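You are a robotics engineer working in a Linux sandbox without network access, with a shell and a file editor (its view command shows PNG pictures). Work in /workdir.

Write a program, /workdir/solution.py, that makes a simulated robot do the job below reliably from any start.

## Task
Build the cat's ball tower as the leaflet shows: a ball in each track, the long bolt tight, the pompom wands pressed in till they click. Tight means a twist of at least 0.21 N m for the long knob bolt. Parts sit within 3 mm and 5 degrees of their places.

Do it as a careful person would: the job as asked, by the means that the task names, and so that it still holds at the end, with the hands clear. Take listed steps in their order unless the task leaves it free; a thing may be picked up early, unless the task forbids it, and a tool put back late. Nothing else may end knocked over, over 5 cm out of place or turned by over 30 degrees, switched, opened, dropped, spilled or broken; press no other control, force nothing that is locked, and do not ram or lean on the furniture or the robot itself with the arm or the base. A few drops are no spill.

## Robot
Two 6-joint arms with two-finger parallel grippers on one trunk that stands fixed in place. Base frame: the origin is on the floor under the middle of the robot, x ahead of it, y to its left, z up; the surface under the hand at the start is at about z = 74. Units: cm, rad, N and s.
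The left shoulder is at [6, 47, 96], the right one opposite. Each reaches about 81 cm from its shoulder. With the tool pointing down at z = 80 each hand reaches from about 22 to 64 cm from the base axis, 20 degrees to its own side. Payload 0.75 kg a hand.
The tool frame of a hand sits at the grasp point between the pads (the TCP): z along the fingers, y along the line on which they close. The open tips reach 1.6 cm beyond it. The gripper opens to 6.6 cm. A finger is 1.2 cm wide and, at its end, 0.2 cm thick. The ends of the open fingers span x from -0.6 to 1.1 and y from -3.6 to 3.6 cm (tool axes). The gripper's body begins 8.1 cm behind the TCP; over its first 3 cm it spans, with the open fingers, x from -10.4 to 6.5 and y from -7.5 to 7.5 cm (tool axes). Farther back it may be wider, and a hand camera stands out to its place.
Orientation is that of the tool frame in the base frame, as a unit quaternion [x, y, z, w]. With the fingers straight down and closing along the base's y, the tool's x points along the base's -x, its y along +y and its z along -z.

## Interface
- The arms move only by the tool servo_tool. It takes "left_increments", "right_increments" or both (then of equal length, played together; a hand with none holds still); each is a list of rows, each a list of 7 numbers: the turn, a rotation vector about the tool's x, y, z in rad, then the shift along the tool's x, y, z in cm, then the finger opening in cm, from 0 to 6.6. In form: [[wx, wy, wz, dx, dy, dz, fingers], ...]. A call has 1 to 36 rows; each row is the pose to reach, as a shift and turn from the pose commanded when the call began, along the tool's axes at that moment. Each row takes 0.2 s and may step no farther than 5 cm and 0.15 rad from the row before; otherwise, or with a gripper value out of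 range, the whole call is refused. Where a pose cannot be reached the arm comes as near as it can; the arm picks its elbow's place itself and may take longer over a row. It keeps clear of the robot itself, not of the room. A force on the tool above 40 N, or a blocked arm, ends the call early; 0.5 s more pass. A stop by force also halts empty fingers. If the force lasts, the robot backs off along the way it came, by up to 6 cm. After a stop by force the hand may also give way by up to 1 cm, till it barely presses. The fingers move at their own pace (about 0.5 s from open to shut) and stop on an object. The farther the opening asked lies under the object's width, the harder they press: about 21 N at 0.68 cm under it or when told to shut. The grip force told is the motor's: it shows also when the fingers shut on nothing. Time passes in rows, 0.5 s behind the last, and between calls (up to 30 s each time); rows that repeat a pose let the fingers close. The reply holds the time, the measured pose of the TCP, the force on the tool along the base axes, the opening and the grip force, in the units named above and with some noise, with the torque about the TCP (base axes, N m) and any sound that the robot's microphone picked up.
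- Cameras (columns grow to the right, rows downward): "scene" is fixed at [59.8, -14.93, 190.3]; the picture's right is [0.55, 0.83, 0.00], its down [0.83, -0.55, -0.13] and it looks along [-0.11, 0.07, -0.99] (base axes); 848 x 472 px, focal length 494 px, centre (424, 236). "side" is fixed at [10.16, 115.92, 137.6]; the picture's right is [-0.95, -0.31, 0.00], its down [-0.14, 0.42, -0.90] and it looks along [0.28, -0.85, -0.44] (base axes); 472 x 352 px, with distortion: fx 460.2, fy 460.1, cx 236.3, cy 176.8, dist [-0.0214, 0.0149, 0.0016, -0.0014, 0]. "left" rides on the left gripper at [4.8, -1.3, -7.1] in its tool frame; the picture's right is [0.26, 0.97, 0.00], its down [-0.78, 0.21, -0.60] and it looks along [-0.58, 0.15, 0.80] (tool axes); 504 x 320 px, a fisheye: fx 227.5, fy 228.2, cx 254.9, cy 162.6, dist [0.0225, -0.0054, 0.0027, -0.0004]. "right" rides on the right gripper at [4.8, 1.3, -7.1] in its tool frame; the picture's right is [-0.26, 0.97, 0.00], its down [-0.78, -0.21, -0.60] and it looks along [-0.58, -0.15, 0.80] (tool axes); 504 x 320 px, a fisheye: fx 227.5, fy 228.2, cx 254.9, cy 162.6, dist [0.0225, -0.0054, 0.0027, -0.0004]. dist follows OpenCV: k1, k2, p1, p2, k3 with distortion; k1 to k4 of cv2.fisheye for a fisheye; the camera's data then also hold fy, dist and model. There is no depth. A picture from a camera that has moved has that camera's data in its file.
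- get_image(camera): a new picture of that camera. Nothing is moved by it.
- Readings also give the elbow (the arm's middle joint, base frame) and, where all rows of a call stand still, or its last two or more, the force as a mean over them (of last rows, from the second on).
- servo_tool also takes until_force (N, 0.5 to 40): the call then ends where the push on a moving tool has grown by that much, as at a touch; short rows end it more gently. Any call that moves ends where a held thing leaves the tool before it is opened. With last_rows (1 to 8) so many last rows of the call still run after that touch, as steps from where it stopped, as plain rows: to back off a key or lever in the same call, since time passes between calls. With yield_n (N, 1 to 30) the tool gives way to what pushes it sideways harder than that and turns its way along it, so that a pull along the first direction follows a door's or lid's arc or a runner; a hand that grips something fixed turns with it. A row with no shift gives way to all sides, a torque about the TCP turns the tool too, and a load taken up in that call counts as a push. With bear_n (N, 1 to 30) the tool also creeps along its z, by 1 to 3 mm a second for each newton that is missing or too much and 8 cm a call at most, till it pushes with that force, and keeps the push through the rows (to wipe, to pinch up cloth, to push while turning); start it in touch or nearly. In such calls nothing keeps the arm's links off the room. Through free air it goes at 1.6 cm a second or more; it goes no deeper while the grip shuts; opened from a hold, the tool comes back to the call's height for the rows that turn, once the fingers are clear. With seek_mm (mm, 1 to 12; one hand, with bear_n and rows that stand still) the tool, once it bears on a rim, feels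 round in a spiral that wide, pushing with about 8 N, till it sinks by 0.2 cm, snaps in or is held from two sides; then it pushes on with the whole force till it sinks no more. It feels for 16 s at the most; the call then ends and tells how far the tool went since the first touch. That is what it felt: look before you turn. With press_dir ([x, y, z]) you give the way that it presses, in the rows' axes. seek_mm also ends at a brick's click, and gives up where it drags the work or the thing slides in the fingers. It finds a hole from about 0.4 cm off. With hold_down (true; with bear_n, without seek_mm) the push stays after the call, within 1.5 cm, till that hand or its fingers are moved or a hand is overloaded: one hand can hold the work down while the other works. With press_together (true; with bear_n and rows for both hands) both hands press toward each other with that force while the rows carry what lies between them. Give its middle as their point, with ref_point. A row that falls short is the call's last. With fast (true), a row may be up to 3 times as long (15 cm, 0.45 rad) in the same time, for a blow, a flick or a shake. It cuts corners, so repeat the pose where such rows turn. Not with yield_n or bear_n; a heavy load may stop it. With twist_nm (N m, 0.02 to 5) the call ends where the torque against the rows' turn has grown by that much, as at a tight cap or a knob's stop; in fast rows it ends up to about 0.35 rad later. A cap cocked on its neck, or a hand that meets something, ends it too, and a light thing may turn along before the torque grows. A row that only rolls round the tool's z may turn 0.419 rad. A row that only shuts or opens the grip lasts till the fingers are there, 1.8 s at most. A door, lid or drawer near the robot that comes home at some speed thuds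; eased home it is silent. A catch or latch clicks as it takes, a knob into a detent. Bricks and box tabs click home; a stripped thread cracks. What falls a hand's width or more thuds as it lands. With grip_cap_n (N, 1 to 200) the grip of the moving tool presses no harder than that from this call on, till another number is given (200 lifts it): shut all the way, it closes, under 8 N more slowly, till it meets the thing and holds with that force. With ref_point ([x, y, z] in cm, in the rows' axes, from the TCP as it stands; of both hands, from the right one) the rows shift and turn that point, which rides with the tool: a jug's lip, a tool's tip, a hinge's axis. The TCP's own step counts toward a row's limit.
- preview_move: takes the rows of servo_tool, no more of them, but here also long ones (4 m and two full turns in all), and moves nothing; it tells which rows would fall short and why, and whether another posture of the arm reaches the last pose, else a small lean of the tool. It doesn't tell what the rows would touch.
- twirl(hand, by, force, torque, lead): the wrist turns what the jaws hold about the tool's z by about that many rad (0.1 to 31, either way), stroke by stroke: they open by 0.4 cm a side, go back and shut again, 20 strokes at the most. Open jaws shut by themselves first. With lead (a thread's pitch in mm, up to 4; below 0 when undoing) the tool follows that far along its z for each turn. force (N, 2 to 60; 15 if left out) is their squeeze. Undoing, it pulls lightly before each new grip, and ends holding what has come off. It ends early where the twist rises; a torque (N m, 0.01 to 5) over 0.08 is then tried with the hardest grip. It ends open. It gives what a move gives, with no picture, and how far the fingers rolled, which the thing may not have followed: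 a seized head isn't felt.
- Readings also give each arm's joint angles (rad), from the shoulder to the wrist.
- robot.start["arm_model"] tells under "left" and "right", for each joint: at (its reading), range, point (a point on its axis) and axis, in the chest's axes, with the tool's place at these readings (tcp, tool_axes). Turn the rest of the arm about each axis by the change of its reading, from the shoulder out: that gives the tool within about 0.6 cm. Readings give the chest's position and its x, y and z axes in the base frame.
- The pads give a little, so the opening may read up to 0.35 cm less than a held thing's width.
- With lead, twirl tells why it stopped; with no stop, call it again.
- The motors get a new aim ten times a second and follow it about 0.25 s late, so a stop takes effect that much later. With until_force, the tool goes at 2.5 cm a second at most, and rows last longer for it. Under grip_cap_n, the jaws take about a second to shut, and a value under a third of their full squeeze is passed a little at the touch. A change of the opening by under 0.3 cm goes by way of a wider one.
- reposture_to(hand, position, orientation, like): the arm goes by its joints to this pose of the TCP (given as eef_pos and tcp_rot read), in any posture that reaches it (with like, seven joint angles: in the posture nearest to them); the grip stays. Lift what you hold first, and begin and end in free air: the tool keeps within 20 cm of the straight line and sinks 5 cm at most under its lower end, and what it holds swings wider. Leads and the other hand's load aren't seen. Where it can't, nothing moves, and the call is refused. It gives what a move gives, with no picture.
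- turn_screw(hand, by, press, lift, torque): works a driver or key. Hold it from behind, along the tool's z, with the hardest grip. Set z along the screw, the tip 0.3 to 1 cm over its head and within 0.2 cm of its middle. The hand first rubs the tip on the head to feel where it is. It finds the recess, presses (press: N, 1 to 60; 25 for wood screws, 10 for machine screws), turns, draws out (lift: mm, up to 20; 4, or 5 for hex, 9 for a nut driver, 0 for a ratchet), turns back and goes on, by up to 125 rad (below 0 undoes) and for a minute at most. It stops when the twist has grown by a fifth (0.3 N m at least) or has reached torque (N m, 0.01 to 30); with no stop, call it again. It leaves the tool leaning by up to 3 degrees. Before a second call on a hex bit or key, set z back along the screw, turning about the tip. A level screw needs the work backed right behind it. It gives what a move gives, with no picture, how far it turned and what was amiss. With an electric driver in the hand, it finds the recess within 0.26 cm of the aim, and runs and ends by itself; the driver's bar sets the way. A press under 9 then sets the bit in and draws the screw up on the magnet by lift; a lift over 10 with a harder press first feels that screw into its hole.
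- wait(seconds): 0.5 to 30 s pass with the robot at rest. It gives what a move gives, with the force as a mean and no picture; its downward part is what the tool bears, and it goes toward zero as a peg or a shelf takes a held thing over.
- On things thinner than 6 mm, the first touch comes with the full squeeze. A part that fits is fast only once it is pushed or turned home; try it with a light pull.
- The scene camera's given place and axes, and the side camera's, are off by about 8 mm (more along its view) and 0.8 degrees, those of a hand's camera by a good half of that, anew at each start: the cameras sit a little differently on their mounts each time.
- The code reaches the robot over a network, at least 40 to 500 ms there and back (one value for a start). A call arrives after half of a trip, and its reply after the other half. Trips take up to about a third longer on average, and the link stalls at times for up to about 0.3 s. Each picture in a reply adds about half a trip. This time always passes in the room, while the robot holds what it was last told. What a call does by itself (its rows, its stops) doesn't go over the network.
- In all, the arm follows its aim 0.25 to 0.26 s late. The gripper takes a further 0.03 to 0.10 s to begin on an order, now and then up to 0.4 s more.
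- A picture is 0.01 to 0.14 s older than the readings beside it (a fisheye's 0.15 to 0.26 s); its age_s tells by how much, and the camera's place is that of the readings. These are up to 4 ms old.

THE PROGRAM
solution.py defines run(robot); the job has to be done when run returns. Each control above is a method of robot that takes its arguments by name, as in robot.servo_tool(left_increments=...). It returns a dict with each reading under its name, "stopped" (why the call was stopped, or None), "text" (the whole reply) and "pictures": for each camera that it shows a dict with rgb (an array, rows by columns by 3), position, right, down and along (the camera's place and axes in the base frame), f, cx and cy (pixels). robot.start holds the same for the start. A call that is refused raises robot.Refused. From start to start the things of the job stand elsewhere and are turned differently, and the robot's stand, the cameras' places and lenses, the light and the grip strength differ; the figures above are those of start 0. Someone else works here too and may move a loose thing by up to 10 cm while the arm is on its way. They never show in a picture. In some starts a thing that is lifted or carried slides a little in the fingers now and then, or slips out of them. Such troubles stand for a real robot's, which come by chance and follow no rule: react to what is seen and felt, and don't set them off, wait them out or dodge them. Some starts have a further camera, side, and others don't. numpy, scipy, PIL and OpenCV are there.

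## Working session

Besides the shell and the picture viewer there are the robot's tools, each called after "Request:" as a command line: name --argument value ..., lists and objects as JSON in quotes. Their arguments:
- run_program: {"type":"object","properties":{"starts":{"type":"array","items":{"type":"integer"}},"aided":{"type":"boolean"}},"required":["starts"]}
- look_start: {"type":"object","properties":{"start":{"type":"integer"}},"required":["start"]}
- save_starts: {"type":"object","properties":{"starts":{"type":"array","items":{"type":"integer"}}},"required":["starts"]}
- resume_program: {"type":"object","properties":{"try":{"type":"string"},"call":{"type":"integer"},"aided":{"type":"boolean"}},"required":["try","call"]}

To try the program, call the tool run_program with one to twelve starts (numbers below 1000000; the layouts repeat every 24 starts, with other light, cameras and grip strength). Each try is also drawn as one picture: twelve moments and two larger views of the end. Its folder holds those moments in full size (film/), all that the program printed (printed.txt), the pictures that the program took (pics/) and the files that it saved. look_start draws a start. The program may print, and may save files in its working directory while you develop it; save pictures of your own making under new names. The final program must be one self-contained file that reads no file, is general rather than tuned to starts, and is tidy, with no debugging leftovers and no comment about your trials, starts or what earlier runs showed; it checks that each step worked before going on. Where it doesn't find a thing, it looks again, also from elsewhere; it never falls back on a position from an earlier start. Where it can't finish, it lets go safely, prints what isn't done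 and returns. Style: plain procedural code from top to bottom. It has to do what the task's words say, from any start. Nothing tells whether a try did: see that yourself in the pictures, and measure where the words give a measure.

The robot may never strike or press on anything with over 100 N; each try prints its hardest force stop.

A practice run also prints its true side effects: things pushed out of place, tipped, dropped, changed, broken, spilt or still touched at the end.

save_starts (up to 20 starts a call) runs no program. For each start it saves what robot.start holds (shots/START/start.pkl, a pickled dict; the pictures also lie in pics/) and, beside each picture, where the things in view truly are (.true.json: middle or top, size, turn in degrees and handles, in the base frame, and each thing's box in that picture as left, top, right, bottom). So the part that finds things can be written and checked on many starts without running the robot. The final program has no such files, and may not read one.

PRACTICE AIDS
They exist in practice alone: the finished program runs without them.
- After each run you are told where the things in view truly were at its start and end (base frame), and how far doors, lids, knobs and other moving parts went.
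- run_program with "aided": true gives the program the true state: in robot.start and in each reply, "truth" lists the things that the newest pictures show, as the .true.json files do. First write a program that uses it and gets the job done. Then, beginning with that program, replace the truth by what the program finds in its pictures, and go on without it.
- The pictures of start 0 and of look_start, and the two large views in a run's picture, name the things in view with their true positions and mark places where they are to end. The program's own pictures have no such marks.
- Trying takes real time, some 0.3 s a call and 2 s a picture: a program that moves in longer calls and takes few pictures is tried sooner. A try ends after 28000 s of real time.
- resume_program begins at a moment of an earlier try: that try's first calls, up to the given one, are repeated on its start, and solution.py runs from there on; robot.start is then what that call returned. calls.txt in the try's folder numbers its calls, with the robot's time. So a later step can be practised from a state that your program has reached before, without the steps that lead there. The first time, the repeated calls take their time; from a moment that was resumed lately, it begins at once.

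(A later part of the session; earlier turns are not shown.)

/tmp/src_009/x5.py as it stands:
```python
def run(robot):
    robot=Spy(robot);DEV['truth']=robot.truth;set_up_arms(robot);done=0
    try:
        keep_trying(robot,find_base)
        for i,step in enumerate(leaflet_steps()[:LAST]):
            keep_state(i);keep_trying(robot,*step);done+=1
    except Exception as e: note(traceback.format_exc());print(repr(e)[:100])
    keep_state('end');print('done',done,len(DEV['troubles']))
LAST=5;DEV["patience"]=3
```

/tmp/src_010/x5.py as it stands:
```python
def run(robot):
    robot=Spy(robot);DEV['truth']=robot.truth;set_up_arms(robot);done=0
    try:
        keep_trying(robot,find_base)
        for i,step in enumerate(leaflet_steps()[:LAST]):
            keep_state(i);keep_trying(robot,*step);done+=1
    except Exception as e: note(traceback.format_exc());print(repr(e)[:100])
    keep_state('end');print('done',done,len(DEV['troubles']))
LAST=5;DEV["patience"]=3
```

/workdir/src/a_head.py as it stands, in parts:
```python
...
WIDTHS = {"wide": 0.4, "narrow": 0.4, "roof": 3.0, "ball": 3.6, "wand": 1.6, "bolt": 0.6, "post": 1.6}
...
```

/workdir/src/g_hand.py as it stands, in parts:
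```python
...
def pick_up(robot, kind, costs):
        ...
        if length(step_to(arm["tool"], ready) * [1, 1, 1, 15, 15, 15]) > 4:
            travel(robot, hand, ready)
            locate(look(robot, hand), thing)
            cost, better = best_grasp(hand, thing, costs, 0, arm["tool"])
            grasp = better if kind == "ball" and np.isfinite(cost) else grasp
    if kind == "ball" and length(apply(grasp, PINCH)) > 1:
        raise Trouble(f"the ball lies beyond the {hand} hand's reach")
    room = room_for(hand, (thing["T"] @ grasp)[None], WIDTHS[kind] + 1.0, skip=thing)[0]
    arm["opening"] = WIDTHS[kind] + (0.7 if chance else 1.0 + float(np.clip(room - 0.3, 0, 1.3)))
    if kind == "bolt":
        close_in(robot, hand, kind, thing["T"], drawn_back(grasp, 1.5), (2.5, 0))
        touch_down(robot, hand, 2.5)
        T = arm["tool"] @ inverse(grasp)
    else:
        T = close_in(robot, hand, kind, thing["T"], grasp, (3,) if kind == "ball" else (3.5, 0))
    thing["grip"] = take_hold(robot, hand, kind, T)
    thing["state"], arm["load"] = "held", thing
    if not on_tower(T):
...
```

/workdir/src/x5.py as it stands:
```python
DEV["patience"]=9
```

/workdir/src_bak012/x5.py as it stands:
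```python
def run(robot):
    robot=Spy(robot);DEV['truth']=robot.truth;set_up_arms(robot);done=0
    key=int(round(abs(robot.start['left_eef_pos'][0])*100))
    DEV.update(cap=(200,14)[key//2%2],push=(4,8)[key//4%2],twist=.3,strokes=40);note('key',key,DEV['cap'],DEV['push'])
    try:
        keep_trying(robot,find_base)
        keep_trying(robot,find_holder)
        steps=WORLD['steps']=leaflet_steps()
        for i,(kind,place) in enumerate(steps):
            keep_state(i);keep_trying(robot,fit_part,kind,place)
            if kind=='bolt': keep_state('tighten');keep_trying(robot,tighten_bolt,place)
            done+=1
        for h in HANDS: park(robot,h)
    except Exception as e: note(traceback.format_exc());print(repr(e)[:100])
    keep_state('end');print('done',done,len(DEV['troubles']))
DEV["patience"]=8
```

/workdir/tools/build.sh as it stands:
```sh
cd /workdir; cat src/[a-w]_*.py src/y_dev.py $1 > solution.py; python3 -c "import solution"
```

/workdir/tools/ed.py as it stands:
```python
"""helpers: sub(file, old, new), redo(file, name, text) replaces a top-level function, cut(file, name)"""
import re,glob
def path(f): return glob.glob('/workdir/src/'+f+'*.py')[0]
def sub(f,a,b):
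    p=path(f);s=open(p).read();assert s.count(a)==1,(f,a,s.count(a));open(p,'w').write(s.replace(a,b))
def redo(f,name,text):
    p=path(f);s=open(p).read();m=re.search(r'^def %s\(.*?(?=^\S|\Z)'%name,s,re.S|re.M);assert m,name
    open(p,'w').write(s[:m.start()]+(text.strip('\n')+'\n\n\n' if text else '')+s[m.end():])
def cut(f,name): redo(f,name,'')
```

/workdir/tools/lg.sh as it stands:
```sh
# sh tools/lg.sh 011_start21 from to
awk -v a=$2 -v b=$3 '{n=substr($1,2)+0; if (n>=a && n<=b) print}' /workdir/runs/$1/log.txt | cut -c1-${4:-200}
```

View /workdir/v/a.png

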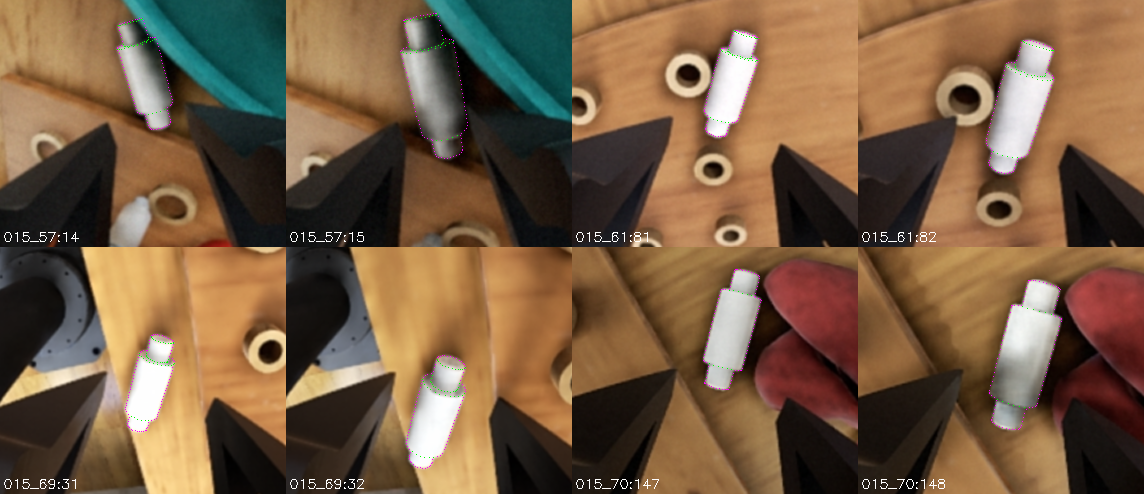

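```bash
cd /workdir && python3 - <<'E'
import sys;sys.path.insert(0,'tools')
from ed import *
sub('g','''    arm["opening"] = WIDTHS[kind] + (0.7 if chance else 1.0 + float(np.clip(room - 0.3, 0, 1.3)))
''','''    strayed = kind in ("post", "wand") and abs(thing["T"][2, 2]) < 0.5
    arm["opening"] = WIDTHS[kind] + (0.7 if chance else 0.9 if strayed else 1.0 + float(np.clip(room - 0.3, 0, 1.3)))
''')
E
sleep 60; cat /tmp/f1.txt;  grep -a -E "TROUBLE|STATE 1[5-9]|stroke|readings" /tmp/fake/1/log.txt | cut -c1-150 | tail -22; sh tools/build.sh src/x5.py
```

```text
The tower is built.
19 1
1 sim 1144s pics 202 calls 540 cpu 136s
[480 720s] STATE 15
[505 767s] TROUBLE the bolt does not come to sit well in a hand 
[572 863s] strokes 11.26 45.0 50.0
[584 884s] strokes 10.17 40.0 70.0
[591 898s] stroke 0 70.0 h 0.55 tower [53.65 -1.41] 2.12 idle [0.07] 0.0 [0 0 0] []
[597 910s] stroke 1 70.0 h 0.55 tower [53.65 -1.41] 2.11 idle [0.03] 0.0 [0 0 0] []
[603 922s] stroke 2 70.0 h 0.47 tower [53.65 -1.4 ] 2.06 idle [0.12] 0.07 [0 0 0] []
[609 934s] stroke 3 70.0 h 0.55 tower [53.64 -1.4 ] 2.07 idle [0.06] 0.0 [0 0 0] []
[615 946s] stroke 4 70.0 h 0.55 tower [53.65 -1.4 ] 2.09 idle [0.02] 0.0 [0 0 0] []
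[621 958s] stroke 5 70.0 h 0.55 tower [53.65 -1.4 ] 2.09 idle [0.03] 0.0 [0 0 0] []
[627 969s] stroke 6 70.0 h 0.55 tower [53.65 -1.4 ] 2.08 idle [0.12] 0.08 [0 0 0] []
[635 983s] readings [0.38 0.36 0.37]
[635 983s] stroke 7 70.0 h 0.55 tower [53.65 -1.4 ] 2.11 idle [0.12] 0.37 [0 0 0] []
[638 988s] STATE 16
[672 1042s] STATE 17
[707 1091s] STATE 18
```

Request:
run_program --starts '[72,74,78,79,82,83,86,87,89,91,92,95]' --aided true

```text
start 72: the program ran to its end; ended at 1403 s after 839 calls; force stops 0; side effects: none; picture: runs/016_start72/film.png
truly, at the start (base frame, cm): ball tower base middle [52.5, -6.0, 75.4], turned -90.0 degrees; wide ball track middle [56.5, 27.8, 75.9], turned -90.0 degrees; narrow ball track middle [58.8, -41.2, 75.9], turned -89.0 degrees; tower roof middle [38.9, -29.2, 76.7], turned -2.0 degrees; tower post middle [42.4, 43.0, 76.4], turned 97.0 degrees; tower post middle [32.3, 15.6, 76.4], turned -65.0 degrees; tower post middle [31.3, 20.0, 76.4], turned -11.0 degrees; tower post middle [38.5, 31.9, 77.3], turned 90.0 degrees; tower post middle [36.1, -10.0, 76.4], turned -161.0 degrees; tower post middle [37.4, 43.6, 76.4], turned -148.0 degrees; tower post middle [30.8, 32.0, 76.4], turned 21.0 degrees; tower post middle [39.0, 15.4, 77.3], turned -95.0 degrees; tower post middle [56.2, 15.5, 77.3], turned 101.0 degrees; cat ball middle [44.1, 9.7, 76.7], turned -35.0 degrees; cat ball middle [33.5, -3.8, 75.8], turned 175.0 degrees; cat ball middle [51.5, 11.4, 76.7], turned -94.0 degrees
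truly, at the end (base frame, cm): ball tower base middle [52.5, -6.0, 75.4], turned -90.0 degrees; wide ball track middle [52.5, -6.0, 80.8], turned -90.0 degrees; narrow ball track middle [52.5, -6.0, 85.8], turned -90.0 degrees; tower roof middle [52.5, -6.0, 91.6], turned -91.0 degrees; tower post middle [51.2, -8.1, 83.3], turned -65.0 degrees; tower post middle [51.3, -3.9, 78.3], turned -126.0 degrees; tower post middle [54.9, -6.0, 83.3], turned 105.0 degrees; tower post middle [54.9, -6.0, 88.3], turned 137.0 degrees; tower post middle [54.9, -6.0, 78.3], turned 140.0 degrees; tower post middle [51.3, -8.1, 88.3], turned 112.0 degrees; tower post middle [51.3, -3.9, 88.3], turned 128.0 degrees; tower post middle [51.3, -8.1, 78.3], turned -171.0 degrees; tower post middle [51.3, -3.9, 83.3], turned 108.0 degrees; cat ball middle [48.1, 2.2, 77.1], turned -79.0 degrees; cat ball middle [48.0, -11.6, 82.1], turned 179.0 degrees; cat ball middle [49.3, -1.2, 87.1], turned -109.0 degrees
The tower is built.
19 1

start 74: the program ran to its end; ended at 926 s after 549 calls; force stops 1, the hardest at 46 N; side effects: none; picture: runs/016_start74/film.png
truly, at the start (base frame, cm): ball tower base middle [48.3, -15.6, 75.4], turned -90.0 degrees; wide ball track middle [51.5, 17.8, 75.9], turned -90.0 degrees; narrow ball track middle [52.0, -50.6, 75.9], turned -93.0 degrees; tower roof middle [36.1, -37.4, 76.7], turned -93.0 degrees; tower post middle [33.2, 7.2, 77.3], turned -41.0 degrees; tower post middle [37.0, 22.7, 77.3], turned 19.0 degrees; tower post middle [32.9, 39.8, 76.4], turned -113.0 degrees; tower post middle [39.0, 2.4, 77.3], turned 159.0 degrees; tower post middle [35.6, 34.4, 76.4], turned -11.0 degrees; tower post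 middle [29.1, 33.8, 76.4], turned 116.0 degrees; tower post middle [27.7, -9.4, 76.4], turned 7.0 degrees; tower post middle [34.7, -0.9, 77.3], turned -170.0 degrees; tower post middle [30.2, -5.4, 76.4], turned -91.0 degrees; cat ball middle [58.5, 2.3, 76.9], turned 90.0 degrees; cat ball middle [51.0, 2.3, 76.9], turned 90.0 degrees; cat ball middle [31.1, -15.3, 75.8], turned -17.0 degrees
truly, at the end (base frame, cm): ball tower base middle [48.3, -15.6, 75.4], turned -90.0 degrees; wide ball track middle [41.0, -51.4, 78.0], turned 105.0 degrees; narrow ball track middle [52.0, -50.6, 75.9], turned -93.0 degrees; tower roof middle [36.1, -37.4, 76.7], turned -93.0 degrees; tower post middle [51.0, -12.8, 77.6], turned -28.0 degrees; tower post middle [37.0, 22.7, 77.3], turned 19.0 degrees; tower post middle [32.9, 39.8, 76.4], turned -113.0 degrees; tower post middle [47.8, -11.9, 77.6], turned 148.0 degrees; tower post middle [35.6, 34.4, 76.4], turned -11.0 degrees; tower post middle [29.1, 33.8, 76.4], turned 116.0 degrees; tower post middle [27.7, -9.4, 76.4], turned 7.0 degrees; tower post middle [48.0, -14.6, 77.6], turned 140.0 degrees; tower post middle [30.2, -5.4, 76.4], turned -91.0 degrees; cat ball middle [43.1, -7.7, 77.1], turned 58.0 degrees; cat ball middle [51.0, 2.3, 76.9], turned 90.0 degrees; cat ball middle [31.1, -15.3, 75.8], turned -17.0 degrees
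Not done, as the tower is not where it was. Still to be fitted: 1 x wide, 1 x narrow, 1 x roof, 2 x ball, 3 x wand, 1 x bolt, 6 x post.
4 10

start 78: the program ran to its end; ended at 1812 s after 1117 calls; force stops 0; side effects: none; picture: runs/016_start78/film.png
truly, at the start (base frame, cm): ball tower base middle [52.1, -20.5, 75.4], turned -94.0 degrees; wide ball track middle [56.5, 12.8, 75.9], turned -90.0 degrees; narrow ball track middle [58.0, -56.3, 75.9], turned -90.0 degrees; tower roof middle [41.5, -43.8, 76.7], turned -90.0 degrees; tower post middle [41.7, 27.1, 74.8], turned 173.0 degrees; tower post middle [36.6, -4.1, 77.3], turned 132.0 degrees; tower post middle [30.7, 8.6, 74.8], turned 102.0 degrees; tower post middle [33.0, -18.4, 76.4], turned 79.0 degrees; tower post middle [40.6, 30.3, 76.4], turned -154.0 degrees; tower post middle [38.9, 9.4, 77.3], turned 59.0 degrees; tower post middle [33.3, 31.4, 76.4], turned 74.0 degrees; tower post middle [30.5, 23.2, 76.4], turned 133.0 degrees; tower post middle [53.6, -3.6, 77.3], turned -2.0 degrees; cat ball middle [61.1, -2.3, 76.7], turned 127.0 degrees; cat ball middle [35.7, -12.0, 75.8], turned -4.0 degrees; cat ball middle [43.5, -2.3, 76.7], turned -45.0 degrees
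truly, at the end (base frame, cm): ball tower base middle [52.1, -20.6, 75.4], turned -94.0 degrees; wide ball track middle [52.0, -20.6, 80.8], turned -94.0 degrees; narrow ball track middle [52.0, -20.6, 85.8], turned -94.0 degrees; tower roof middle [52.0, -20.6, 91.6], turned -95.0 degrees; tower post middle [50.7, -22.6, 83.3], turned 19.0 degrees; tower post middle [51.0, -18.4, 78.3], turned 36.0 degrees; tower post middle [51.0, -18.5, 83.3], turned 88.0 degrees; tower post middle [54.4, -20.8, 83.3], turned 22.0 degrees; tower post middle [54.4, -20.8, 88.3], turned -91.0 degrees; tower post middle [50.6, -22.6, 88.3], turned -33.0 degrees; tower post middle [51.0, -18.4, 88.3], turned -165.0 degrees; cat ball middle [47.1, -28.4, 77.1], turned 143.0 degrees; cat ball middle [48.5, -25.8, 87.1], turned -52.0 degrees; cat ball middle [47.4, -27.0, 82.1], turned -38.0 degrees; long knob bolt middle [52.1, -20.6, 85.2], turned 158.0 degrees; pompom wand middle [47.0, -20.2, 95.9], turned -102.0 degrees
The tower is built.
19 2

start 79: the program ran to its end; ended at 1752 s after 1141 calls; force stops 0; side effects: none; picture: runs/016_start79/film.png
truly, at the start (base frame, cm): ball tower base middle [52.5, -1.0, 75.4], turned -90.0 degrees; wide ball track middle [56.5, 32.8, 75.9], turned -90.0 degrees; narrow ball track middle [58.0, -36.3, 75.9], turned -90.0 degrees; tower roof middle [38.5, -23.7, 76.7], turned -107.0 degrees; tower post middle [52.8, 46.8, 76.4], turned 118.0 degrees; tower post middle [66.9, 20.5, 77.3], turned -142.0 degrees; tower post middle [30.8, 35.3, 76.4], turned 27.0 degrees; tower post middle [35.0, 9.3, 76.4], turned -129.0 degrees; tower post middle [41.8, 22.6, 77.3], turned -177.0 degrees; tower post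 middle [46.9, 13.0, 76.4], turned 14.0 degrees; tower post middle [43.1, 14.2, 77.3], turned -111.0 degrees; tower post middle [36.4, 23.2, 77.3], turned 22.0 degrees; tower post middle [40.5, 47.5, 76.4], turned 112.0 degrees; cat ball middle [48.5, 17.3, 76.9], turned -10.0 degrees; cat ball middle [37.3, 14.0, 76.7], turned 95.0 degrees; cat ball middle [35.0, -2.6, 75.8], turned 45.0 degrees
truly, at the end (base frame, cm): ball tower base middle [52.4, -1.1, 75.4], turned -90.0 degrees; wide ball track middle [52.5, -1.1, 80.8], turned 149.0 degrees; narrow ball track middle [52.5, -1.1, 85.8], turned -92.0 degrees; tower roof middle [52.5, -1.1, 91.6], turned 147.0 degrees; tower post middle [54.9, -1.2, 83.3], turned 23.0 degrees; tower post middle [51.3, -3.1, 88.3], turned -120.0 degrees; tower post middle [54.9, -1.2, 88.3], turned -87.0 degrees; tower post middle [54.9, -1.1, 78.3], turned -157.0 degrees; tower post middle [51.4, 1.0, 83.3], turned -143.0 degrees; tower post middle [51.3, -3.1, 83.3], turned 20.0 degrees; tower post middle [51.3, 1.0, 78.3], turned 167.0 degrees; tower post middle [51.3, -3.2, 78.3], turned -74.0 degrees; tower post middle [51.4, 1.0, 88.3], turned -25.0 degrees; cat ball middle [47.8, 7.0, 77.1], turned 29.0 degrees; cat ball middle [52.0, 5.2, 87.1], turned -149.0 degrees; cat ball middle [50.0, -7.9, 82.1], turned 15.0 degrees
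The tower is built.
19 2

start 82: the program ran to its end; ended at 1613 s after 934 calls; force stops 0; side effects: none; picture: runs/016_start82/film.png
truly, at the start (base frame, cm): ball tower base middle [47.5, -26.0, 75.4], turned -90.0 degrees; wide ball track middle [51.5, 7.8, 75.9], turned -90.0 degrees; narrow ball track middle [51.9, -61.5, 75.9], turned -90.0 degrees; tower roof middle [35.5, -48.9, 76.7], turned -90.0 degrees; tower post middle [27.6, 11.8, 76.4], turned 80.0 degrees; tower post middle [32.3, 22.8, 76.4], turned -96.0 degrees; tower post middle [32.5, -21.9, 76.4], turned 162.0 degrees; tower post middle [33.9, 5.1, 77.3], turned 120.0 degrees; tower post middle [29.2, -14.9, 76.4], turned 138.0 degrees; tower post middle [28.3, 25.7, 76.4], turned -109.0 degrees; tower post middle [36.1, 22.9, 76.4], turned 40.0 degrees; tower post middle [36.1, -6.1, 77.3], turned -48.0 degrees; tower post middle [26.5, 3.9, 76.4], turned -153.0 degrees; cat ball middle [56.6, -6.0, 76.7], turned -134.0 degrees; cat ball middle [51.0, -7.7, 76.9], turned 90.0 degrees; cat ball middle [43.5, -7.7, 76.9], turned 90.0 degrees
truly, at the end (base frame, cm): ball tower base middle [47.5, -26.0, 75.4], turned -90.0 degrees; wide ball track middle [47.5, -26.1, 80.8], turned -91.0 degrees; narrow ball track middle [47.5, -26.1, 85.8], turned -90.0 degrees; tower roof middle [47.4, -26.1, 91.6], turned -90.0 degrees; tower post middle [46.3, -24.0, 83.3], turned -40.0 degrees; tower post middle [46.2, -24.0, 88.3], turned -156.0 degrees; tower post middle [46.3, -28.1, 83.3], turned -98.0 degrees; tower post middle [49.9, -26.1, 78.3], turned 130.0 degrees; tower post middle [49.9, -26.1, 83.3], turned 79.0 degrees; tower post middle [46.2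, -28.1, 88.3], turned 147.0 degrees; tower post middle [49.8, -26.0, 88.3], turned 101.0 degrees; tower post middle [46.3, -24.0, 78.3], turned -156.0 degrees; tower post middle [46.2, -28.1, 78.3], turned 148.0 degrees; cat ball middle [40.2, -28.9, 82.1], turned -16.0 degrees; cat ball middle [51.2, -21.7, 87.1], turned 52.0 degrees; long knob bolt middle [47.5, -26.0, 85.2], turned 159.0 degrees
The tower is built.
19 1

start 83: the program ran to its end; ended at 1575 s after 989 calls; force stops 0; side effects: none; picture: runs/016_start83/film.png
truly, at the start (base frame, cm): ball tower base middle [52.5, -26.0, 75.4], turned -90.0 degrees; wide ball track middle [56.5, 7.8, 75.9], turned -90.0 degrees; narrow ball track middle [58.0, -61.3, 75.9], turned -90.0 degrees; tower roof middle [41.5, -48.8, 76.7], turned -90.0 degrees; tower post middle [33.6, 21.3, 76.4], turned -2.0 degrees; tower post middle [43.5, -3.4, 77.3], turned -37.0 degrees; tower post middle [30.8, 6.4, 76.4], turned 65.0 degrees; tower post middle [34.2, -19.4, 76.4], turned 40.0 degrees; tower post middle [42.5, -8.4, 77.3], turned 43.0 degrees; tower post middle [38.1, -0.3, 75.7], turned -25.0 degrees; tower post middle [34.5, -8.9, 77.3], turned 54.0 degrees; tower post middle [37.4, 27.7, 76.4], turned 77.0 degrees; tower post middle [39.1, 15.4, 77.3], turned 9.0 degrees; cat ball middle [63.5, -7.7, 76.9], turned 90.0 degrees; cat ball middle [56.0, -7.7, 76.9], turned 90.0 degrees; cat ball middle [48.5, -7.7, 76.9], turned 90.0 degrees
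truly, at the end (base frame, cm): ball tower base middle [52.4, -26.0, 75.4], turned -90.0 degrees; wide ball track middle [52.5, -26.0, 80.8], turned -91.0 degrees; narrow ball track middle [52.5, -26.0, 85.8], turned -91.0 degrees; tower roof middle [52.5, -26.0, 91.6], turned -92.0 degrees; tower post middle [51.3, -28.0, 83.3], turned 65.0 degrees; tower post middle [51.4, -23.9, 83.3], turned -165.0 degrees; tower post middle [51.3, -28.1, 78.3], turned 75.0 degrees; tower post middle [54.9, -26.0, 83.3], turned 59.0 degrees; tower post middle [54.9, -26.0, 78.3], turned -65.0 degrees; tower post middle [51.2, -28.0, 88.3], turned 133.0 degrees; tower post middle [51.3, -23.9, 78.3], turned -69.0 degrees; tower post middle [54.9, -26.1, 88.3], turned 1.0 degrees; tower post middle [51.4, -23.9, 88.3], turned -58.0 degrees; cat ball middle [43.1, -25.9, 77.1], turned 47.0 degrees; cat ball middle [59.2, -22.6, 82.1], turned 81.0 degrees; cat ball middle [46.7, -25.3, 87.1], turned 75.0 degrees
The tower is built.
19 2

start 86: the program ran to its end; ended at 981 s after 670 calls; force stops 0; side effects: none; picture: runs/016_start86/film.png
truly, at the start (base frame, cm): ball tower base middle [52.5, -11.0, 75.4], turned -90.0 degrees; wide ball track middle [58.4, 22.8, 75.9], turned -90.0 degrees; narrow ball track middle [58.0, -46.3, 75.9], turned -90.0 degrees; tower roof middle [41.5, -33.8, 76.7], turned -90.0 degrees; tower post middle [45.5, 18.1, 75.7], turned 6.0 degrees; tower post middle [36.6, -6.1, 76.4], turned -132.0 degrees; tower post middle [32.7, 23.9, 76.4], turned 56.0 degrees; tower post middle [35.8, -10.5, 76.4], turned 124.0 degrees; tower post middle [42.9, 5.3, 77.3], turned -170.0 degrees; tower post middle [37.1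, 22.5, 77.3], turned 19.0 degrees; tower post middle [36.0, 40.8, 76.4], turned -67.0 degrees; tower post middle [35.6, 14.5, 77.3], turned 39.0 degrees; tower post middle [30.5, 11.3, 76.4], turned -73.0 degrees; cat ball middle [35.2, 1.5, 75.8], turned 16.0 degrees; cat ball middle [44.1, 10.3, 76.7], turned 52.0 degrees; cat ball middle [60.8, 5.3, 76.7], turned -84.0 degrees
truly, at the end (base frame, cm): ball tower base middle [52.5, -11.0, 75.4], turned -90.0 degrees; wide ball track middle [52.5, -11.0, 80.8], turned -91.0 degrees; narrow ball track middle [52.5, -10.9, 85.8], turned -91.0 degrees; tower roof middle [41.5, -33.8, 76.7], turned -90.0 degrees; tower post middle [45.3, 18.1, 75.7], turned 6.0 degrees; tower post middle [54.9, -11.0, 78.3], turned -170.0 degrees; tower post middle [54.9, -11.0, 88.3], turned 87.0 degrees; tower post middle [51.4, -8.9, 78.3], turned 130.0 degrees; tower post middle [51.3, -13.0, 83.3], turned 116.0 degrees; tower post middle [51.3, -8.8, 88.3], turned -174.0 degrees; tower post middle [51.3, -8.9, 83.3], turned -1.0 degrees; tower post middle [51.3, -13.0, 78.3], turned -103.0 degrees; cat ball middle [35.2, 1.5, 75.8], turned 16.0 degrees; cat ball middle [48.8, -4.2, 82.1], turned 53.0 degrees; cat ball middle [47.7, -3.0, 77.1], turned -113.0 degrees; long knob bolt middle [66.0, -32.5, 75.4], turned -176.0 degrees
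Not done, as the post is not where it was seen. Still to be fitted: 1 x roof, 1 x ball, 3 x wand, 1 x bolt, 1 x post.
12 10

start 87: the program ran to its end; ended at 1343 s after 904 calls; force stops 0; side effects: none; picture: runs/016_start87/film.png
truly, at the start (base frame, cm): ball tower base middle [47.5, -16.0, 75.4], turned -90.0 degrees; wide ball track middle [51.5, 17.8, 75.9], turned -90.0 degrees; narrow ball track middle [50.7, -56.7, 75.9], turned 89.0 degrees; tower roof middle [36.5, -38.8, 76.7], turned -90.0 degrees; tower post middle [29.4, -4.1, 76.4], turned -63.0 degrees; tower post middle [24.9, -1.1, 76.4], turned 68.0 degrees; tower post middle [27.1, 15.1, 76.4], turned 2.0 degrees; tower post middle [28.5, -14.0, 76.4], turned -160.0 degrees; tower post middle [31.8, 37.4, 76.4], turned -126.0 degrees; tower post middle [28.0, 29.4, 76.4], turned 34.0 degrees; tower post middle [32.1, 32.2, 76.4], turned -4.0 degrees; tower post middle [32.4, -13.2, 76.4], turned 113.0 degrees; tower post middle [46.8, 0.8, 77.3], turned -116.0 degrees; cat ball middle [61.9, 0.8, 76.7], turned -75.0 degrees; cat ball middle [31.6, -19.3, 75.8], turned 30.0 degrees; cat ball middle [35.8, 1.9, 76.7], turned -41.0 degrees
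truly, at the end (base frame, cm): ball tower base middle [47.5, -16.0, 75.4], turned -90.0 degrees; wide ball track middle [48.5, -13.8, 81.1], turned -104.0 degrees; narrow ball track middle [49.5, -9.0, 84.8], turned 117.0 degrees; tower roof middle [35.6, -40.5, 76.7], turned -79.0 degrees; tower post middle [46.1, -14.3, 78.4], turned -174.0 degrees; tower post middle [45.7, -18.4, 78.6], turned 4.0 degrees; tower post middle [47.7, -13.7, 84.3], turned -48.0 degrees; tower post middle [48.3, -10.7, 82.4], turned 83.0 degrees; tower post middle [55.8, -10.1, 77.7], turned 40.0 degrees; tower post middle [52.6, -7.0, 78.4], turned -133.0 degrees; tower post middle [51.3, -5.7, 83.6], turned 129.0 degrees; tower post middle [50.3, -12.5, 83.0], turned 169.0 degrees; tower post middle [50.3, -15.4, 78.5], turned -153.0 degrees; cat ball middle [56.5, -16.1, 77.1], turned -23.0 degrees; cat ball middle [55.8, -16.7, 82.4], turned -39.0 degrees; cat ball middle [64.1, 15.6, 75.8], turned 109.0 degrees
Not done, as the tower is not where it was. Still to be fitted: 1 x roof, 3 x wand, 1 x bolt.
14 10

start 89: the program ran to its end; ended at 1492 s after 970 calls; force stops 0; side effects: none; picture: runs/016_start89/film.png
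truly, at the start (base frame, cm): ball tower base middle [47.5, -21.0, 75.4], turned -90.0 degrees; wide ball track middle [51.5, 12.8, 75.9], turned -90.0 degrees; narrow ball track middle [53.0, -56.3, 75.9], turned -90.0 degrees; tower roof middle [36.5, -43.8, 76.7], turned -90.0 degrees; tower post middle [32.6, 30.1, 76.4], turned -171.0 degrees; tower post middle [39.4, 20.3, 77.3], turned -88.0 degrees; tower post middle [34.8, 19.5, 77.3], turned 127.0 degrees; tower post middle [53.3, -0.3, 77.3], turned -146.0 degrees; tower post middle [37.3, 9.0, 77.3], turned 144.0 degrees; tower post middle [35.1, 1.9, 77.3], turned -23.0 degrees; tower post middle [27.5, 23.1, 76.4], turned 177.0 degrees; tower post middle [60.6, -4.4, 77.3], turned 175.0 degrees; tower post middle [42.4, -1.4, 77.3], turned -118.0 degrees; cat ball middle [30.7, -12.5, 75.8], turned 88.0 degrees; cat ball middle [30.1, -22.4, 75.8], turned 162.0 degrees; cat ball middle [30.9, -28.8, 75.8], turned 118.0 degrees
truly, at the end (base frame, cm): ball tower base middle [47.4, -21.1, 75.4], turned -90.0 degrees; wide ball track middle [47.5, -21.1, 80.8], turned 149.0 degrees; narrow ball track middle [47.5, -21.1, 85.8], turned -91.0 degrees; tower roof middle [47.5, -21.0, 91.6], turned -91.0 degrees; tower post middle [46.2, -23.1, 88.3], turned -24.0 degrees; tower post middle [46.3, -23.2, 83.3], turned -101.0 degrees; tower post middle [46.3, -19.0, 88.3], turned -139.0 degrees; tower post middle [49.9, -21.2, 83.3], turned -101.0 degrees; tower post middle [46.3, -19.0, 83.3], turned 66.0 degrees; tower post middle [46.2, -23.2, 78.3], turned -20.0 degrees; tower post middle [49.9, -21.1, 88.3], turned 131.0 degrees; tower post middle [49.9, -21.1, 78.3], turned -143.0 degrees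; tower post middle [46.3, -19.0, 78.3], turned -167.0 degrees; cat ball middle [50.7, -15.9, 87.1], turned 120.0 degrees; cat ball middle [52.0, -14.7, 82.0], turned -168.0 degrees; cat ball middle [52.4, -13.4, 77.1], turned 98.0 degrees
The tower is built.
19 1

start 91: the program ran to its end; ended at 1455 s after 861 calls; force stops 0; side effects: none; picture: runs/016_start91/film.png
truly, at the start (base frame, cm): ball tower base middle [47.5, -6.0, 75.4], turned -90.0 degrees; wide ball track middle [51.5, 27.8, 75.9], turned -90.0 degrees; narrow ball track middle [53.0, -41.3, 75.9], turned -90.0 degrees; tower roof middle [36.5, -28.8, 76.7], turned -90.0 degrees; tower post middle [34.8, 31.0, 77.3], turned -36.0 degrees; tower post middle [28.9, 42.8, 76.4], turned 93.0 degrees; tower post middle [28.1, 3.6, 76.4], turned -60.0 degrees; tower post middle [28.1, -3.9, 76.4], turned 14.0 degrees; tower post middle [31.4, -10.4, 76.4], turned 16.0 degrees; tower post middle [29.0, 12.5, 77.3], turned 94.0 degrees; tower post middle [27.7, 18.2, 76.4], turned -65.0 degrees; tower post middle [32.8, 3.2, 76.4], turned 63.0 degrees; tower post middle [31.8, -5.8, 76.4], turned 2.0 degrees; cat ball middle [64.1, 12.5, 75.8], turned -66.0 degrees; cat ball middle [46.8, 13.0, 76.7], turned -137.0 degrees; cat ball middle [36.6, 9.7, 76.7], turned 7.0 degrees
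truly, at the end (base frame, cm): ball tower base middle [47.4, -6.0, 75.4], turned -90.0 degrees; wide ball track middle [47.4, -6.0, 80.8], turned -90.0 degrees; narrow ball track middle [47.4, -6.0, 85.8], turned -90.0 degrees; tower roof middle [47.4, -6.0, 91.6], turned 30.0 degrees; tower post middle [46.2, -3.9, 88.3], turned -133.0 degrees; tower post middle [46.2, -8.1, 88.3], turned 167.0 degrees; tower post middle [46.2, -3.9, 83.3], turned 13.0 degrees; tower post middle [49.8, -6.0, 83.3], turned -65.0 degrees; tower post middle [49.8, -6.0, 78.3], turned -43.0 degrees; tower post middle [46.2, -8.1, 83.3], turned 72.0 degrees; tower post middle [49.8, -6.0, 88.3], turned 35.0 degrees; tower post middle [46.2, -3.9, 78.3], turned -17.0 degrees; tower post middle [46.2, -8.1, 78.3], turned -89.0 degrees; cat ball middle [42.5, 2.0, 77.1], turned -123.0 degrees; cat ball middle [43.9, -0.5, 87.0], turned -165.0 degrees; cat ball middle [43.4, 0.6, 82.1], turned 0.0 degrees
The tower is built.
19 1

start 92: the program ran to its end; ended at 1781 s after 1033 calls; force stops 0; side effects: none; picture: runs/016_start92/film.png
truly, at the start (base frame, cm): ball tower base middle [52.5, -1.0, 75.4], turned -90.0 degrees; wide ball track middle [56.5, 32.8, 75.9], turned -90.0 degrees; narrow ball track middle [58.0, -36.3, 75.9], turned -90.0 degrees; tower roof middle [37.2, -24.3, 76.7], turned 109.0 degrees; tower post middle [33.0, 48.4, 76.4], turned 153.0 degrees; tower post middle [37.4, -1.0, 76.4], turned 22.0 degrees; tower post middle [42.1, 9.6, 74.8], turned 4.0 degrees; tower post middle [36.7, 9.2, 76.4], turned 39.0 degrees; tower post middle [31.5, 37.4, 75.0], turned -74.0 degrees; tower post middle [36.9, 14.6, 77.3], turned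 76.0 degrees; tower post middle [35.5, 3.6, 76.4], turned 174.0 degrees; tower post middle [32.1, 26.6, 76.4], turned -93.0 degrees; tower post middle [32.4, 10.7, 76.4], turned 77.0 degrees; cat ball middle [67.1, 18.0, 76.7], turned -110.0 degrees; cat ball middle [56.0, 17.3, 76.9], turned 90.0 degrees; cat ball middle [36.5, -8.3, 75.8], turned 163.0 degrees
truly, at the end (base frame, cm): ball tower base middle [52.3, -1.0, 75.4], turned -89.0 degrees; wide ball track middle [52.3, -1.0, 80.8], turned -89.0 degrees; narrow ball track middle [52.3, -0.9, 85.8], turned -90.0 degrees; tower roof middle [52.3, -0.9, 91.6], turned 30.0 degrees; tower post middle [54.7, -0.9, 88.3], turned -133.0 degrees; tower post middle [54.7, -0.9, 83.3], turned 54.0 degrees; tower post middle [51.1, 1.2, 88.3], turned 99.0 degrees; tower post middle [54.7, -0.9, 78.3], turned 8.0 degrees; tower post middle [51.1, -3.0, 88.3], turned 177.0 degrees; tower post middle [51.1, -3.0, 83.3], turned 22.0 degrees; tower post middle [51.1, 1.1, 78.3], turned -134.0 degrees; tower post middle [51.1, 1.1, 83.3], turned -38.0 degrees; tower post middle [51.1, -3.1, 78.3], turned 57.0 degrees; cat ball middle [47.7, 7.0, 77.1], turned -128.0 degrees; cat ball middle [49.7, 6.5, 82.1], turned 121.0 degrees; cat ball middle [48.5, -6.0, 87.1], turned 156.0 degrees
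The tower is built.
19 2

start 95: the program ran to its end; ended at 1962 s after 1017 calls; force stops 0; side effects: none; picture: runs/016_start95/film.png
truly, at the start (base frame, cm): ball tower base middle [47.5, -16.0, 75.4], turned -90.0 degrees; wide ball track middle [53.2, 18.1, 75.9], turned -88.0 degrees; narrow ball track middle [53.0, -51.3, 75.9], turned -90.0 degrees; tower roof middle [34.3, -40.8, 76.7], turned 71.0 degrees; tower post middle [39.6, 0.0, 77.3], turned -135.0 degrees; tower post middle [27.8, 13.3, 74.8], turned 77.0 degrees; tower post middle [34.9, 31.0, 74.8], turned 3.0 degrees; tower post middle [32.2, 34.9, 76.4], turned 37.0 degrees; tower post middle [38.7, 38.8, 76.4], turned -47.0 degrees; tower post middle [46.0, 4.7, 77.3], turned 152.0 degrees; tower post middle [45.8, -0.3, 77.3], turned 63.0 degrees; tower post middle [41.4, 6.2, 77.3], turned -80.0 degrees; tower post middle [34.9, 23.6, 75.7], turned -4.0 degrees; cat ball middle [66.0, 6.6, 75.8], turned 59.0 degrees; cat ball middle [54.7, 0.2, 76.7], turned -101.0 degrees; cat ball middle [30.5, -9.2, 75.8], turned -27.0 degrees
truly, at the end (base frame, cm): ball tower base middle [47.4, -16.0, 75.4], turned -90.0 degrees; wide ball track middle [47.4, -16.0, 80.8], turned 149.0 degrees; narrow ball track middle [47.4, -16.0, 85.8], turned -92.0 degrees; tower roof middle [47.4, -16.0, 91.6], turned 147.0 degrees; tower post middle [49.8, -16.1, 88.3], turned 175.0 degrees; tower post middle [46.3, -13.9, 88.3], turned -95.0 degrees; tower post middle [46.1, -18.0, 88.3], turned -139.0 degrees; cat ball middle [44.3, -10.4, 87.1], turned -1.0 degrees; cat ball middle [42.6, -24.0, 77.1], turned -103.0 degrees; cat ball middle [51.3, -9.1, 82.1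], turned 85.0 degrees; long knob bolt middle [47.4, -16.0, 85.2], turned 14.0 degrees; pompom wand middle [42.4, -15.8, 95.9], turned 53.0 degrees; pompom wand middle [49.7, -20.5, 95.9], turned -134.0 degrees; pompom wand middle [50.1, -11.8, 95.9], turned 144.0 degrees
The tower is built.
19 7
```

```bash
cd /workdir; cat tools/tr.sh; sh tools/tr.sh runs/016_* | cut -c1-900
```

```text
for d in "$@"; do echo "== $d $(grep STATE $d/log.txt | tail -2 | paste -sd' ')"; grep -h "TROUBLE\|Error\|set down" $d/log.txt | cut -c1-120; done
== runs/016_start72 [803 1344s] STATE 18 [839 1403s] STATE end
[517 860s] set down bolt -44.51
[521 875s] TROUBLE the bolt does not come to sit well in a hand 
== runs/016_start74 [138 251s] STATE 4 [549 926s] STATE end
[327 484s] TROUBLE the tower is not where it was 
[337 513s] TROUBLE the arm was stopped on its way 
[341 522s] set down wide 40.2
[386 602s] TROUBLE the wide does not sit in its place 
[408 650s] TROUBLE the tower is not where it was 
[411 661s] set down wide 1.24
[436 715s] TROUBLE the tower is not where it was 
[464 761s] TROUBLE the wide does not sit in its place 
[472 782s] TROUBLE the wide is not where it was seen 
[478 798s] TROUBLE the wide is not where it was seen 
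[518 859s] TROUBLE the wide does not sit in its place 
[543 905s] TROUBLE the tower is not where it was 
[544 910s] set down wide 0.98
== runs/016_start78 [1081 1753s] STATE 18 [1117 1812s] STATE end
[780 1240s] set down bolt -44.42
[784 1257s] TROUBLE the bolt does not come to sit well in a hand 
[802 1290s] TROUBLE a part slipped out of the fingers 
== runs/016_start79 [1069 1660s] STATE 18 [1141 1752s] STATE end
[403 647s] TROUBLE the post is not where it was seen 
[441 714s] TROUBLE the post is not where it was seen 
== runs/016_start82 [900 1556s] STATE 18 [934 1613s] STATE end
[607 1028s] set down bolt -44.94
[612 1051s] TROUBLE the bolt does not come to sit well in a hand 
== runs/016_start83 [951 1518s] STATE 18 [989 1575s] STATE end
[615 976s] TROUBLE the tower is not where it was 
[666 1060s] set down bolt -42.91
[671 1081s] TROUBLE the bolt does not come to sit well in a hand 
== runs/016_start86 [587 813s] STATE 12 [670 981s] STATE end
[498 678s] TROUBLE the fingers do not get to the post 
[598 831s] TROUBLE the fingers do not get to the post 
[613 854s] TROUBLE the fingers do not get to the post 
[620 869s] TROUBLE the post is not where it was seen 
[625 882s] TROUBLE the post is not where it was seen 
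[639 905s] TROUBLE the fingers do not get to the post 
[645 919s] TROUBLE the post is not where it was seen 
[658 948s] TROUBLE the fingers do not get to the post 
[664 962s] TROUBLE the post is not where it was seen 
[669 976s] TROUBLE the post is not where it was seen 
== runs/016_start87 [645 983s] STATE 14 [904 1342s] STATE end
[155 260s] TROUBLE a part slipped out of the fingers 
[822 1167s] TROUBLE the roof is not to be seen over the tower 
[843 1208s] TROUBLE the tower is not where it was 
[847 1219s] set down roof 0.28
[855 1240s] TROUBLE the tower is not where it was 
[876 1275s] TROUBLE the tower is not where it was 
[879 1284s] set down roof 1.12
[887 1304s] TROUBLE the tower is not where it was 
[891 1312s] TROUBLE the tower is not where it was 
[895 1321s] TROUBLE the tower is not where it was 
[899 1330s] TROUBLE the tower is not where it was 
[903 1339s] TROUBLE the tower is not where it was 
== runs/016_start89 [893 1400s] STATE 18 [970 1492s] STATE end
[602 933s] set down bolt -44.92
[607 954s] TROUBLE the bolt does not come to sit well in a hand 
== runs/016_start91 [786 1357s] STATE 18 [861 1455s] STATE end
[531 885s] set down bolt -45.12
[535 904s] TROUBLE the bolt does not come to sit well in a hand 
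== runs/016_start92 [999 1721s] STATE 18 [1033 1781s] STATE end
[850 1497s] TROUBLE the wand does not click in 
[943 1614s] TROUBLE the wand does not click in 
[946 1621s] set down wand 0.42
== runs/016_start95 [986 1903s] STATE 18 [1017 1962s] STATE end
[261 489s] TROUBLE the post is not where it was seen 
[536 1018s] TROUBLE the ball is not where it was seen 
[542 1034s] TROUBLE the ball is not where it was seen 
[548 1052s] TROUBLE the ball is not where it was seen 
[554 1068s] TROUBLE the ball is not where it was seen 
[645 1229s] set down bolt -45.05
[649 1247s] TROUBLE the bolt does not come to sit well in a hand 
[684 1318s] TROUBLE the bolt is not to be seen over the tower 
[689 1341s] set down bolt 3.11
```

```bash
cd /workdir && sh tools/lg.sh 016_start74 138 260 200 | grep -v -E "tilt|trim|look|fit tower" | cut -c1-230 | head -70
```

```text
[138 251s] survey {'base': [], 'wide': [70], 'narrow': [89], 'roof': [94], 'ball': [91, 91], 'wand': [92, 90, 87], 'bolt': [86], 'post': [93, 93, 93, 93, 93, 91]} 0
[138 251s] ball score 2.44
[138 251s] STATE 4
[139 251s] survey {'base': [], 'wide': [70], 'narrow': [89], 'roof': [94], 'ball': [91, 91], 'wand': [92, 90, 87], 'bolt': [85], 'post': [93, 93, 93, 93, 93, 91]} 0
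[139 251s] pick wide left [51.52 17.69 76.57] 5.01 lean 0.0 z -0.85 
[141 262s]   fit wide q 0.85 [51.86 17.13 76.63] axis [0.04 0.   1.  ] [ 0.34 -0.57  0.06 -0.32  2.43 -5.11]
[143 264s]   fit wide q 0.86 [52.12 17.16 76.66] axis [0.03 0.01 1.  ] [ 0.25  0.04  0.03 -0.3  -0.41  0.31]
[145 267s]   fit wide q 0.86 [52.27 17.14 76.8 ] axis [0.03 0.   1.  ] [ 0.15 -0.03  0.14  0.4  -0.11 -0.66]
[151 275s] gap wide 0.22
[153 277s]   fit wide q 0.86 [51.64 17.65 81.37] axis [0.05 0.   1.  ] [-0.55  0.51 -0.1  -0.02  0.57  3.87]
[153 277s]   grip [-6.2  -7.54 -0.77] [ 0.    0.01 -1.  ]
[153 277s] placing inf
[153 277s] meeting 1.74 [41.3  -1.07 84.14]
[155 283s]   fit wide q 0.91 [41.46 -1.   83.96] axis [-0.01 -0.    1.  ] [ 0.01 -0.01 -0.04 -0.09 -0.3   0.66]
[155 283s]   grip [-6.3  -7.48 -0.68] [-0.    0.01 -1.  ]
[157 288s]   fit wide q 0.9 [41.53 -0.56 84.08] axis [-0.03 -0.01  1.  ] [ 0.07  0.45  0.11  0.17 -1.34  7.93]
[159 290s]   fit wide q 0.93 [41.54 -0.6  84.07] axis [-0.04 -0.01  1.  ] [ 0.01 -0.04 -0.01  0.14 -0.27 -0.1 ]
[161 293s]   fit wide q 0.93 [41.5  -0.64 84.15] axis [-0.04 -0.01  1.  ] [-0.04 -0.04  0.08 -0.08 -0.05 -0.01]
[163 295s]   fit wide q 0.9 [41.46 -0.65 84.2 ] axis [-0.04 -0.    1.  ] [-0.04 -0.01  0.05 -0.38 -0.08  0.18]
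[165 298s] gap wide 0.22
[168 302s]   fit wide q 0.9 [41.32 -0.73 83.86] axis [-0.06  0.01  1.  ] [-0.18 -0.05  0.02 -0.86 -0.98  0.71]
[168 302s]   grip [ 9.58  1.66 -1.08] [ 0.01  0.02 -1.  ]
[169 306s] placing 0.12
[171 314s] view [-3.98 22.85 22.16]
[174 316s]   fit wide q 0.89 [ 0.22 -0.85  9.08] axis [-0.   -0.02  1.  ] [ 0.35 -0.83  0.18  1.72 -0.   -3.57]
[177 321s]   fit wide q 0.88 [-0.09 -0.06  6.27] axis [0.   0.01 1.  ] [ 0.02  0.04  0.04 -0.24  0.02 -0.32]
[191 336s] lower 1.2/8.7 1.9/7.8 0.3/7.0 0.7/7.2 2.0/7.4 0.7/6.5 0.6/6.2 1.1/4.5 0.8/4.6 1.3/4.2 0.1/3.4 0.8/3.3 0.5/2.3 0.4/2.2 0.3/1.6
[192 336s]   fit wide q 0.88 [-0.04 -0.04  6.14] axis [-0.02 -0.05  1.  ] [-0.06 -0.06  0.58  3.45 -1.04 -0.14]
[192 336s]   error [-0.02  0.11  0.  ]
[194 338s]   fit wide q 0.91 [-0.01 -0.12  7.33] axis [-0. -0.  1.] [ 0.12 -0.1  -0.53 -2.89  1.2   0.4 ]
[197 342s]   fit wide q 0.88 [0.03 0.22 6.51] axis [-0.    0.01  1.  ] [ 0.04 -0.01 -0.06 -0.39  0.14 -0.74]
[206 352s] lower 1.1/11.1 0.8/10.4 0.6/9.4 0.5/8.1 1.4/5.5 1.0/5.4 0.8/5.2 0.4/4.4 0.1/2.7 1.2/-0.5
[207 352s]   fit wide q 0.86 [-0.43  0.36  5.32] axis [0.   0.02 1.  ] [-0.31  0.26 -0.03 -0.32  0.01 -0.57]
[207 352s]   error [ 0.1  -0.38 -0.  ]
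[209 354s]   fit wide q 0.89 [-0.51  0.42  6.91] axis [0.01 0.01 1.  ] [-0.06 -0.03  0.03  0.36 -0.01  0.03]
[212 358s]   fit wide q 0.87 [ 0.57 -0.58  6.75] axis [-0. -0.  1.] [ 0.36 -0.25  0.02  0.01 -0.03  1.61]
[215 362s]   fit wide q 0.86 [ 0.27 -0.39  6.45] axis [0. 0. 1.] [-0.02 -0.02 -0.02 -0.08  0.02 -0.02]
[232 380s] lower 1.9/10.5 2.8/6.6 1.8/6.4 1.8/7.8 0.9/7.0 0.5/6.6 0.5/6.4 0.3/6.3 1.3/5.3 0.8/4.3 1.2/4.6 1.0/4.5 0.7/4.4 0.2/3.6 0.4/2.9 0.7/2.7 0.8/1.6 0.3/-0.6
[233 380s]   fit wide q 0.89 [ 0.14 -0.65  6.14] axis [-0.01 -0.07  1.  ] [ 0.   -0.13  0.79  4.47 -1.59 -0.97]
[233 380s]   error [-0.01  0.08  0.  ]
[235 383s]   fit wide q 0.9 [ 0.01 -0.6   7.03] axis [ 0.01 -0.    1.  ] [ 0.    0.12 -0.72 -4.03  1.45  0.2 ]
[238 386s]   fit wide q 0.89 [0.09 0.08 6.58] axis [-0.  0.  1.] [ 0.01 -0.01 -0.06 -0.28  0.25 -0.7 ]
[254 403s] lower 1.1/11.8 1.7/10.3 0.7/9.6 0.8/9.5 1.1/7.7 0.8/6.3 1.5/7.1 0.9/5.5 1.0/5.1 0.4/4.6 0.6/3.2 0.7/3.1 0.6/2.8 0.3/1.8 0.4/1.4 0.1/0.8 0.4/0.4
[255 403s]   fit wide q 0.87 [0.04 0.25 6.02] axis [-0.03 -0.05  1.  ] [-0.04  0.04  0.59  3.02 -1.41  0.28]
[255 403s]   error [-0.  0.  0.]
[257 406s]   fit wide q 0.91 [-0.09  0.2   7.14] axis [-0.01  0.    1.  ] [ 0.01  0.05 -0.52 -3.02  0.96  1.14]
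[260 410s]   fit wide q 0.92 [0.05 0.07 6.64] axis [-0.  0.  1.] [-0.01  0.01 -0.09 -0.1   0.25 -1.15]
```

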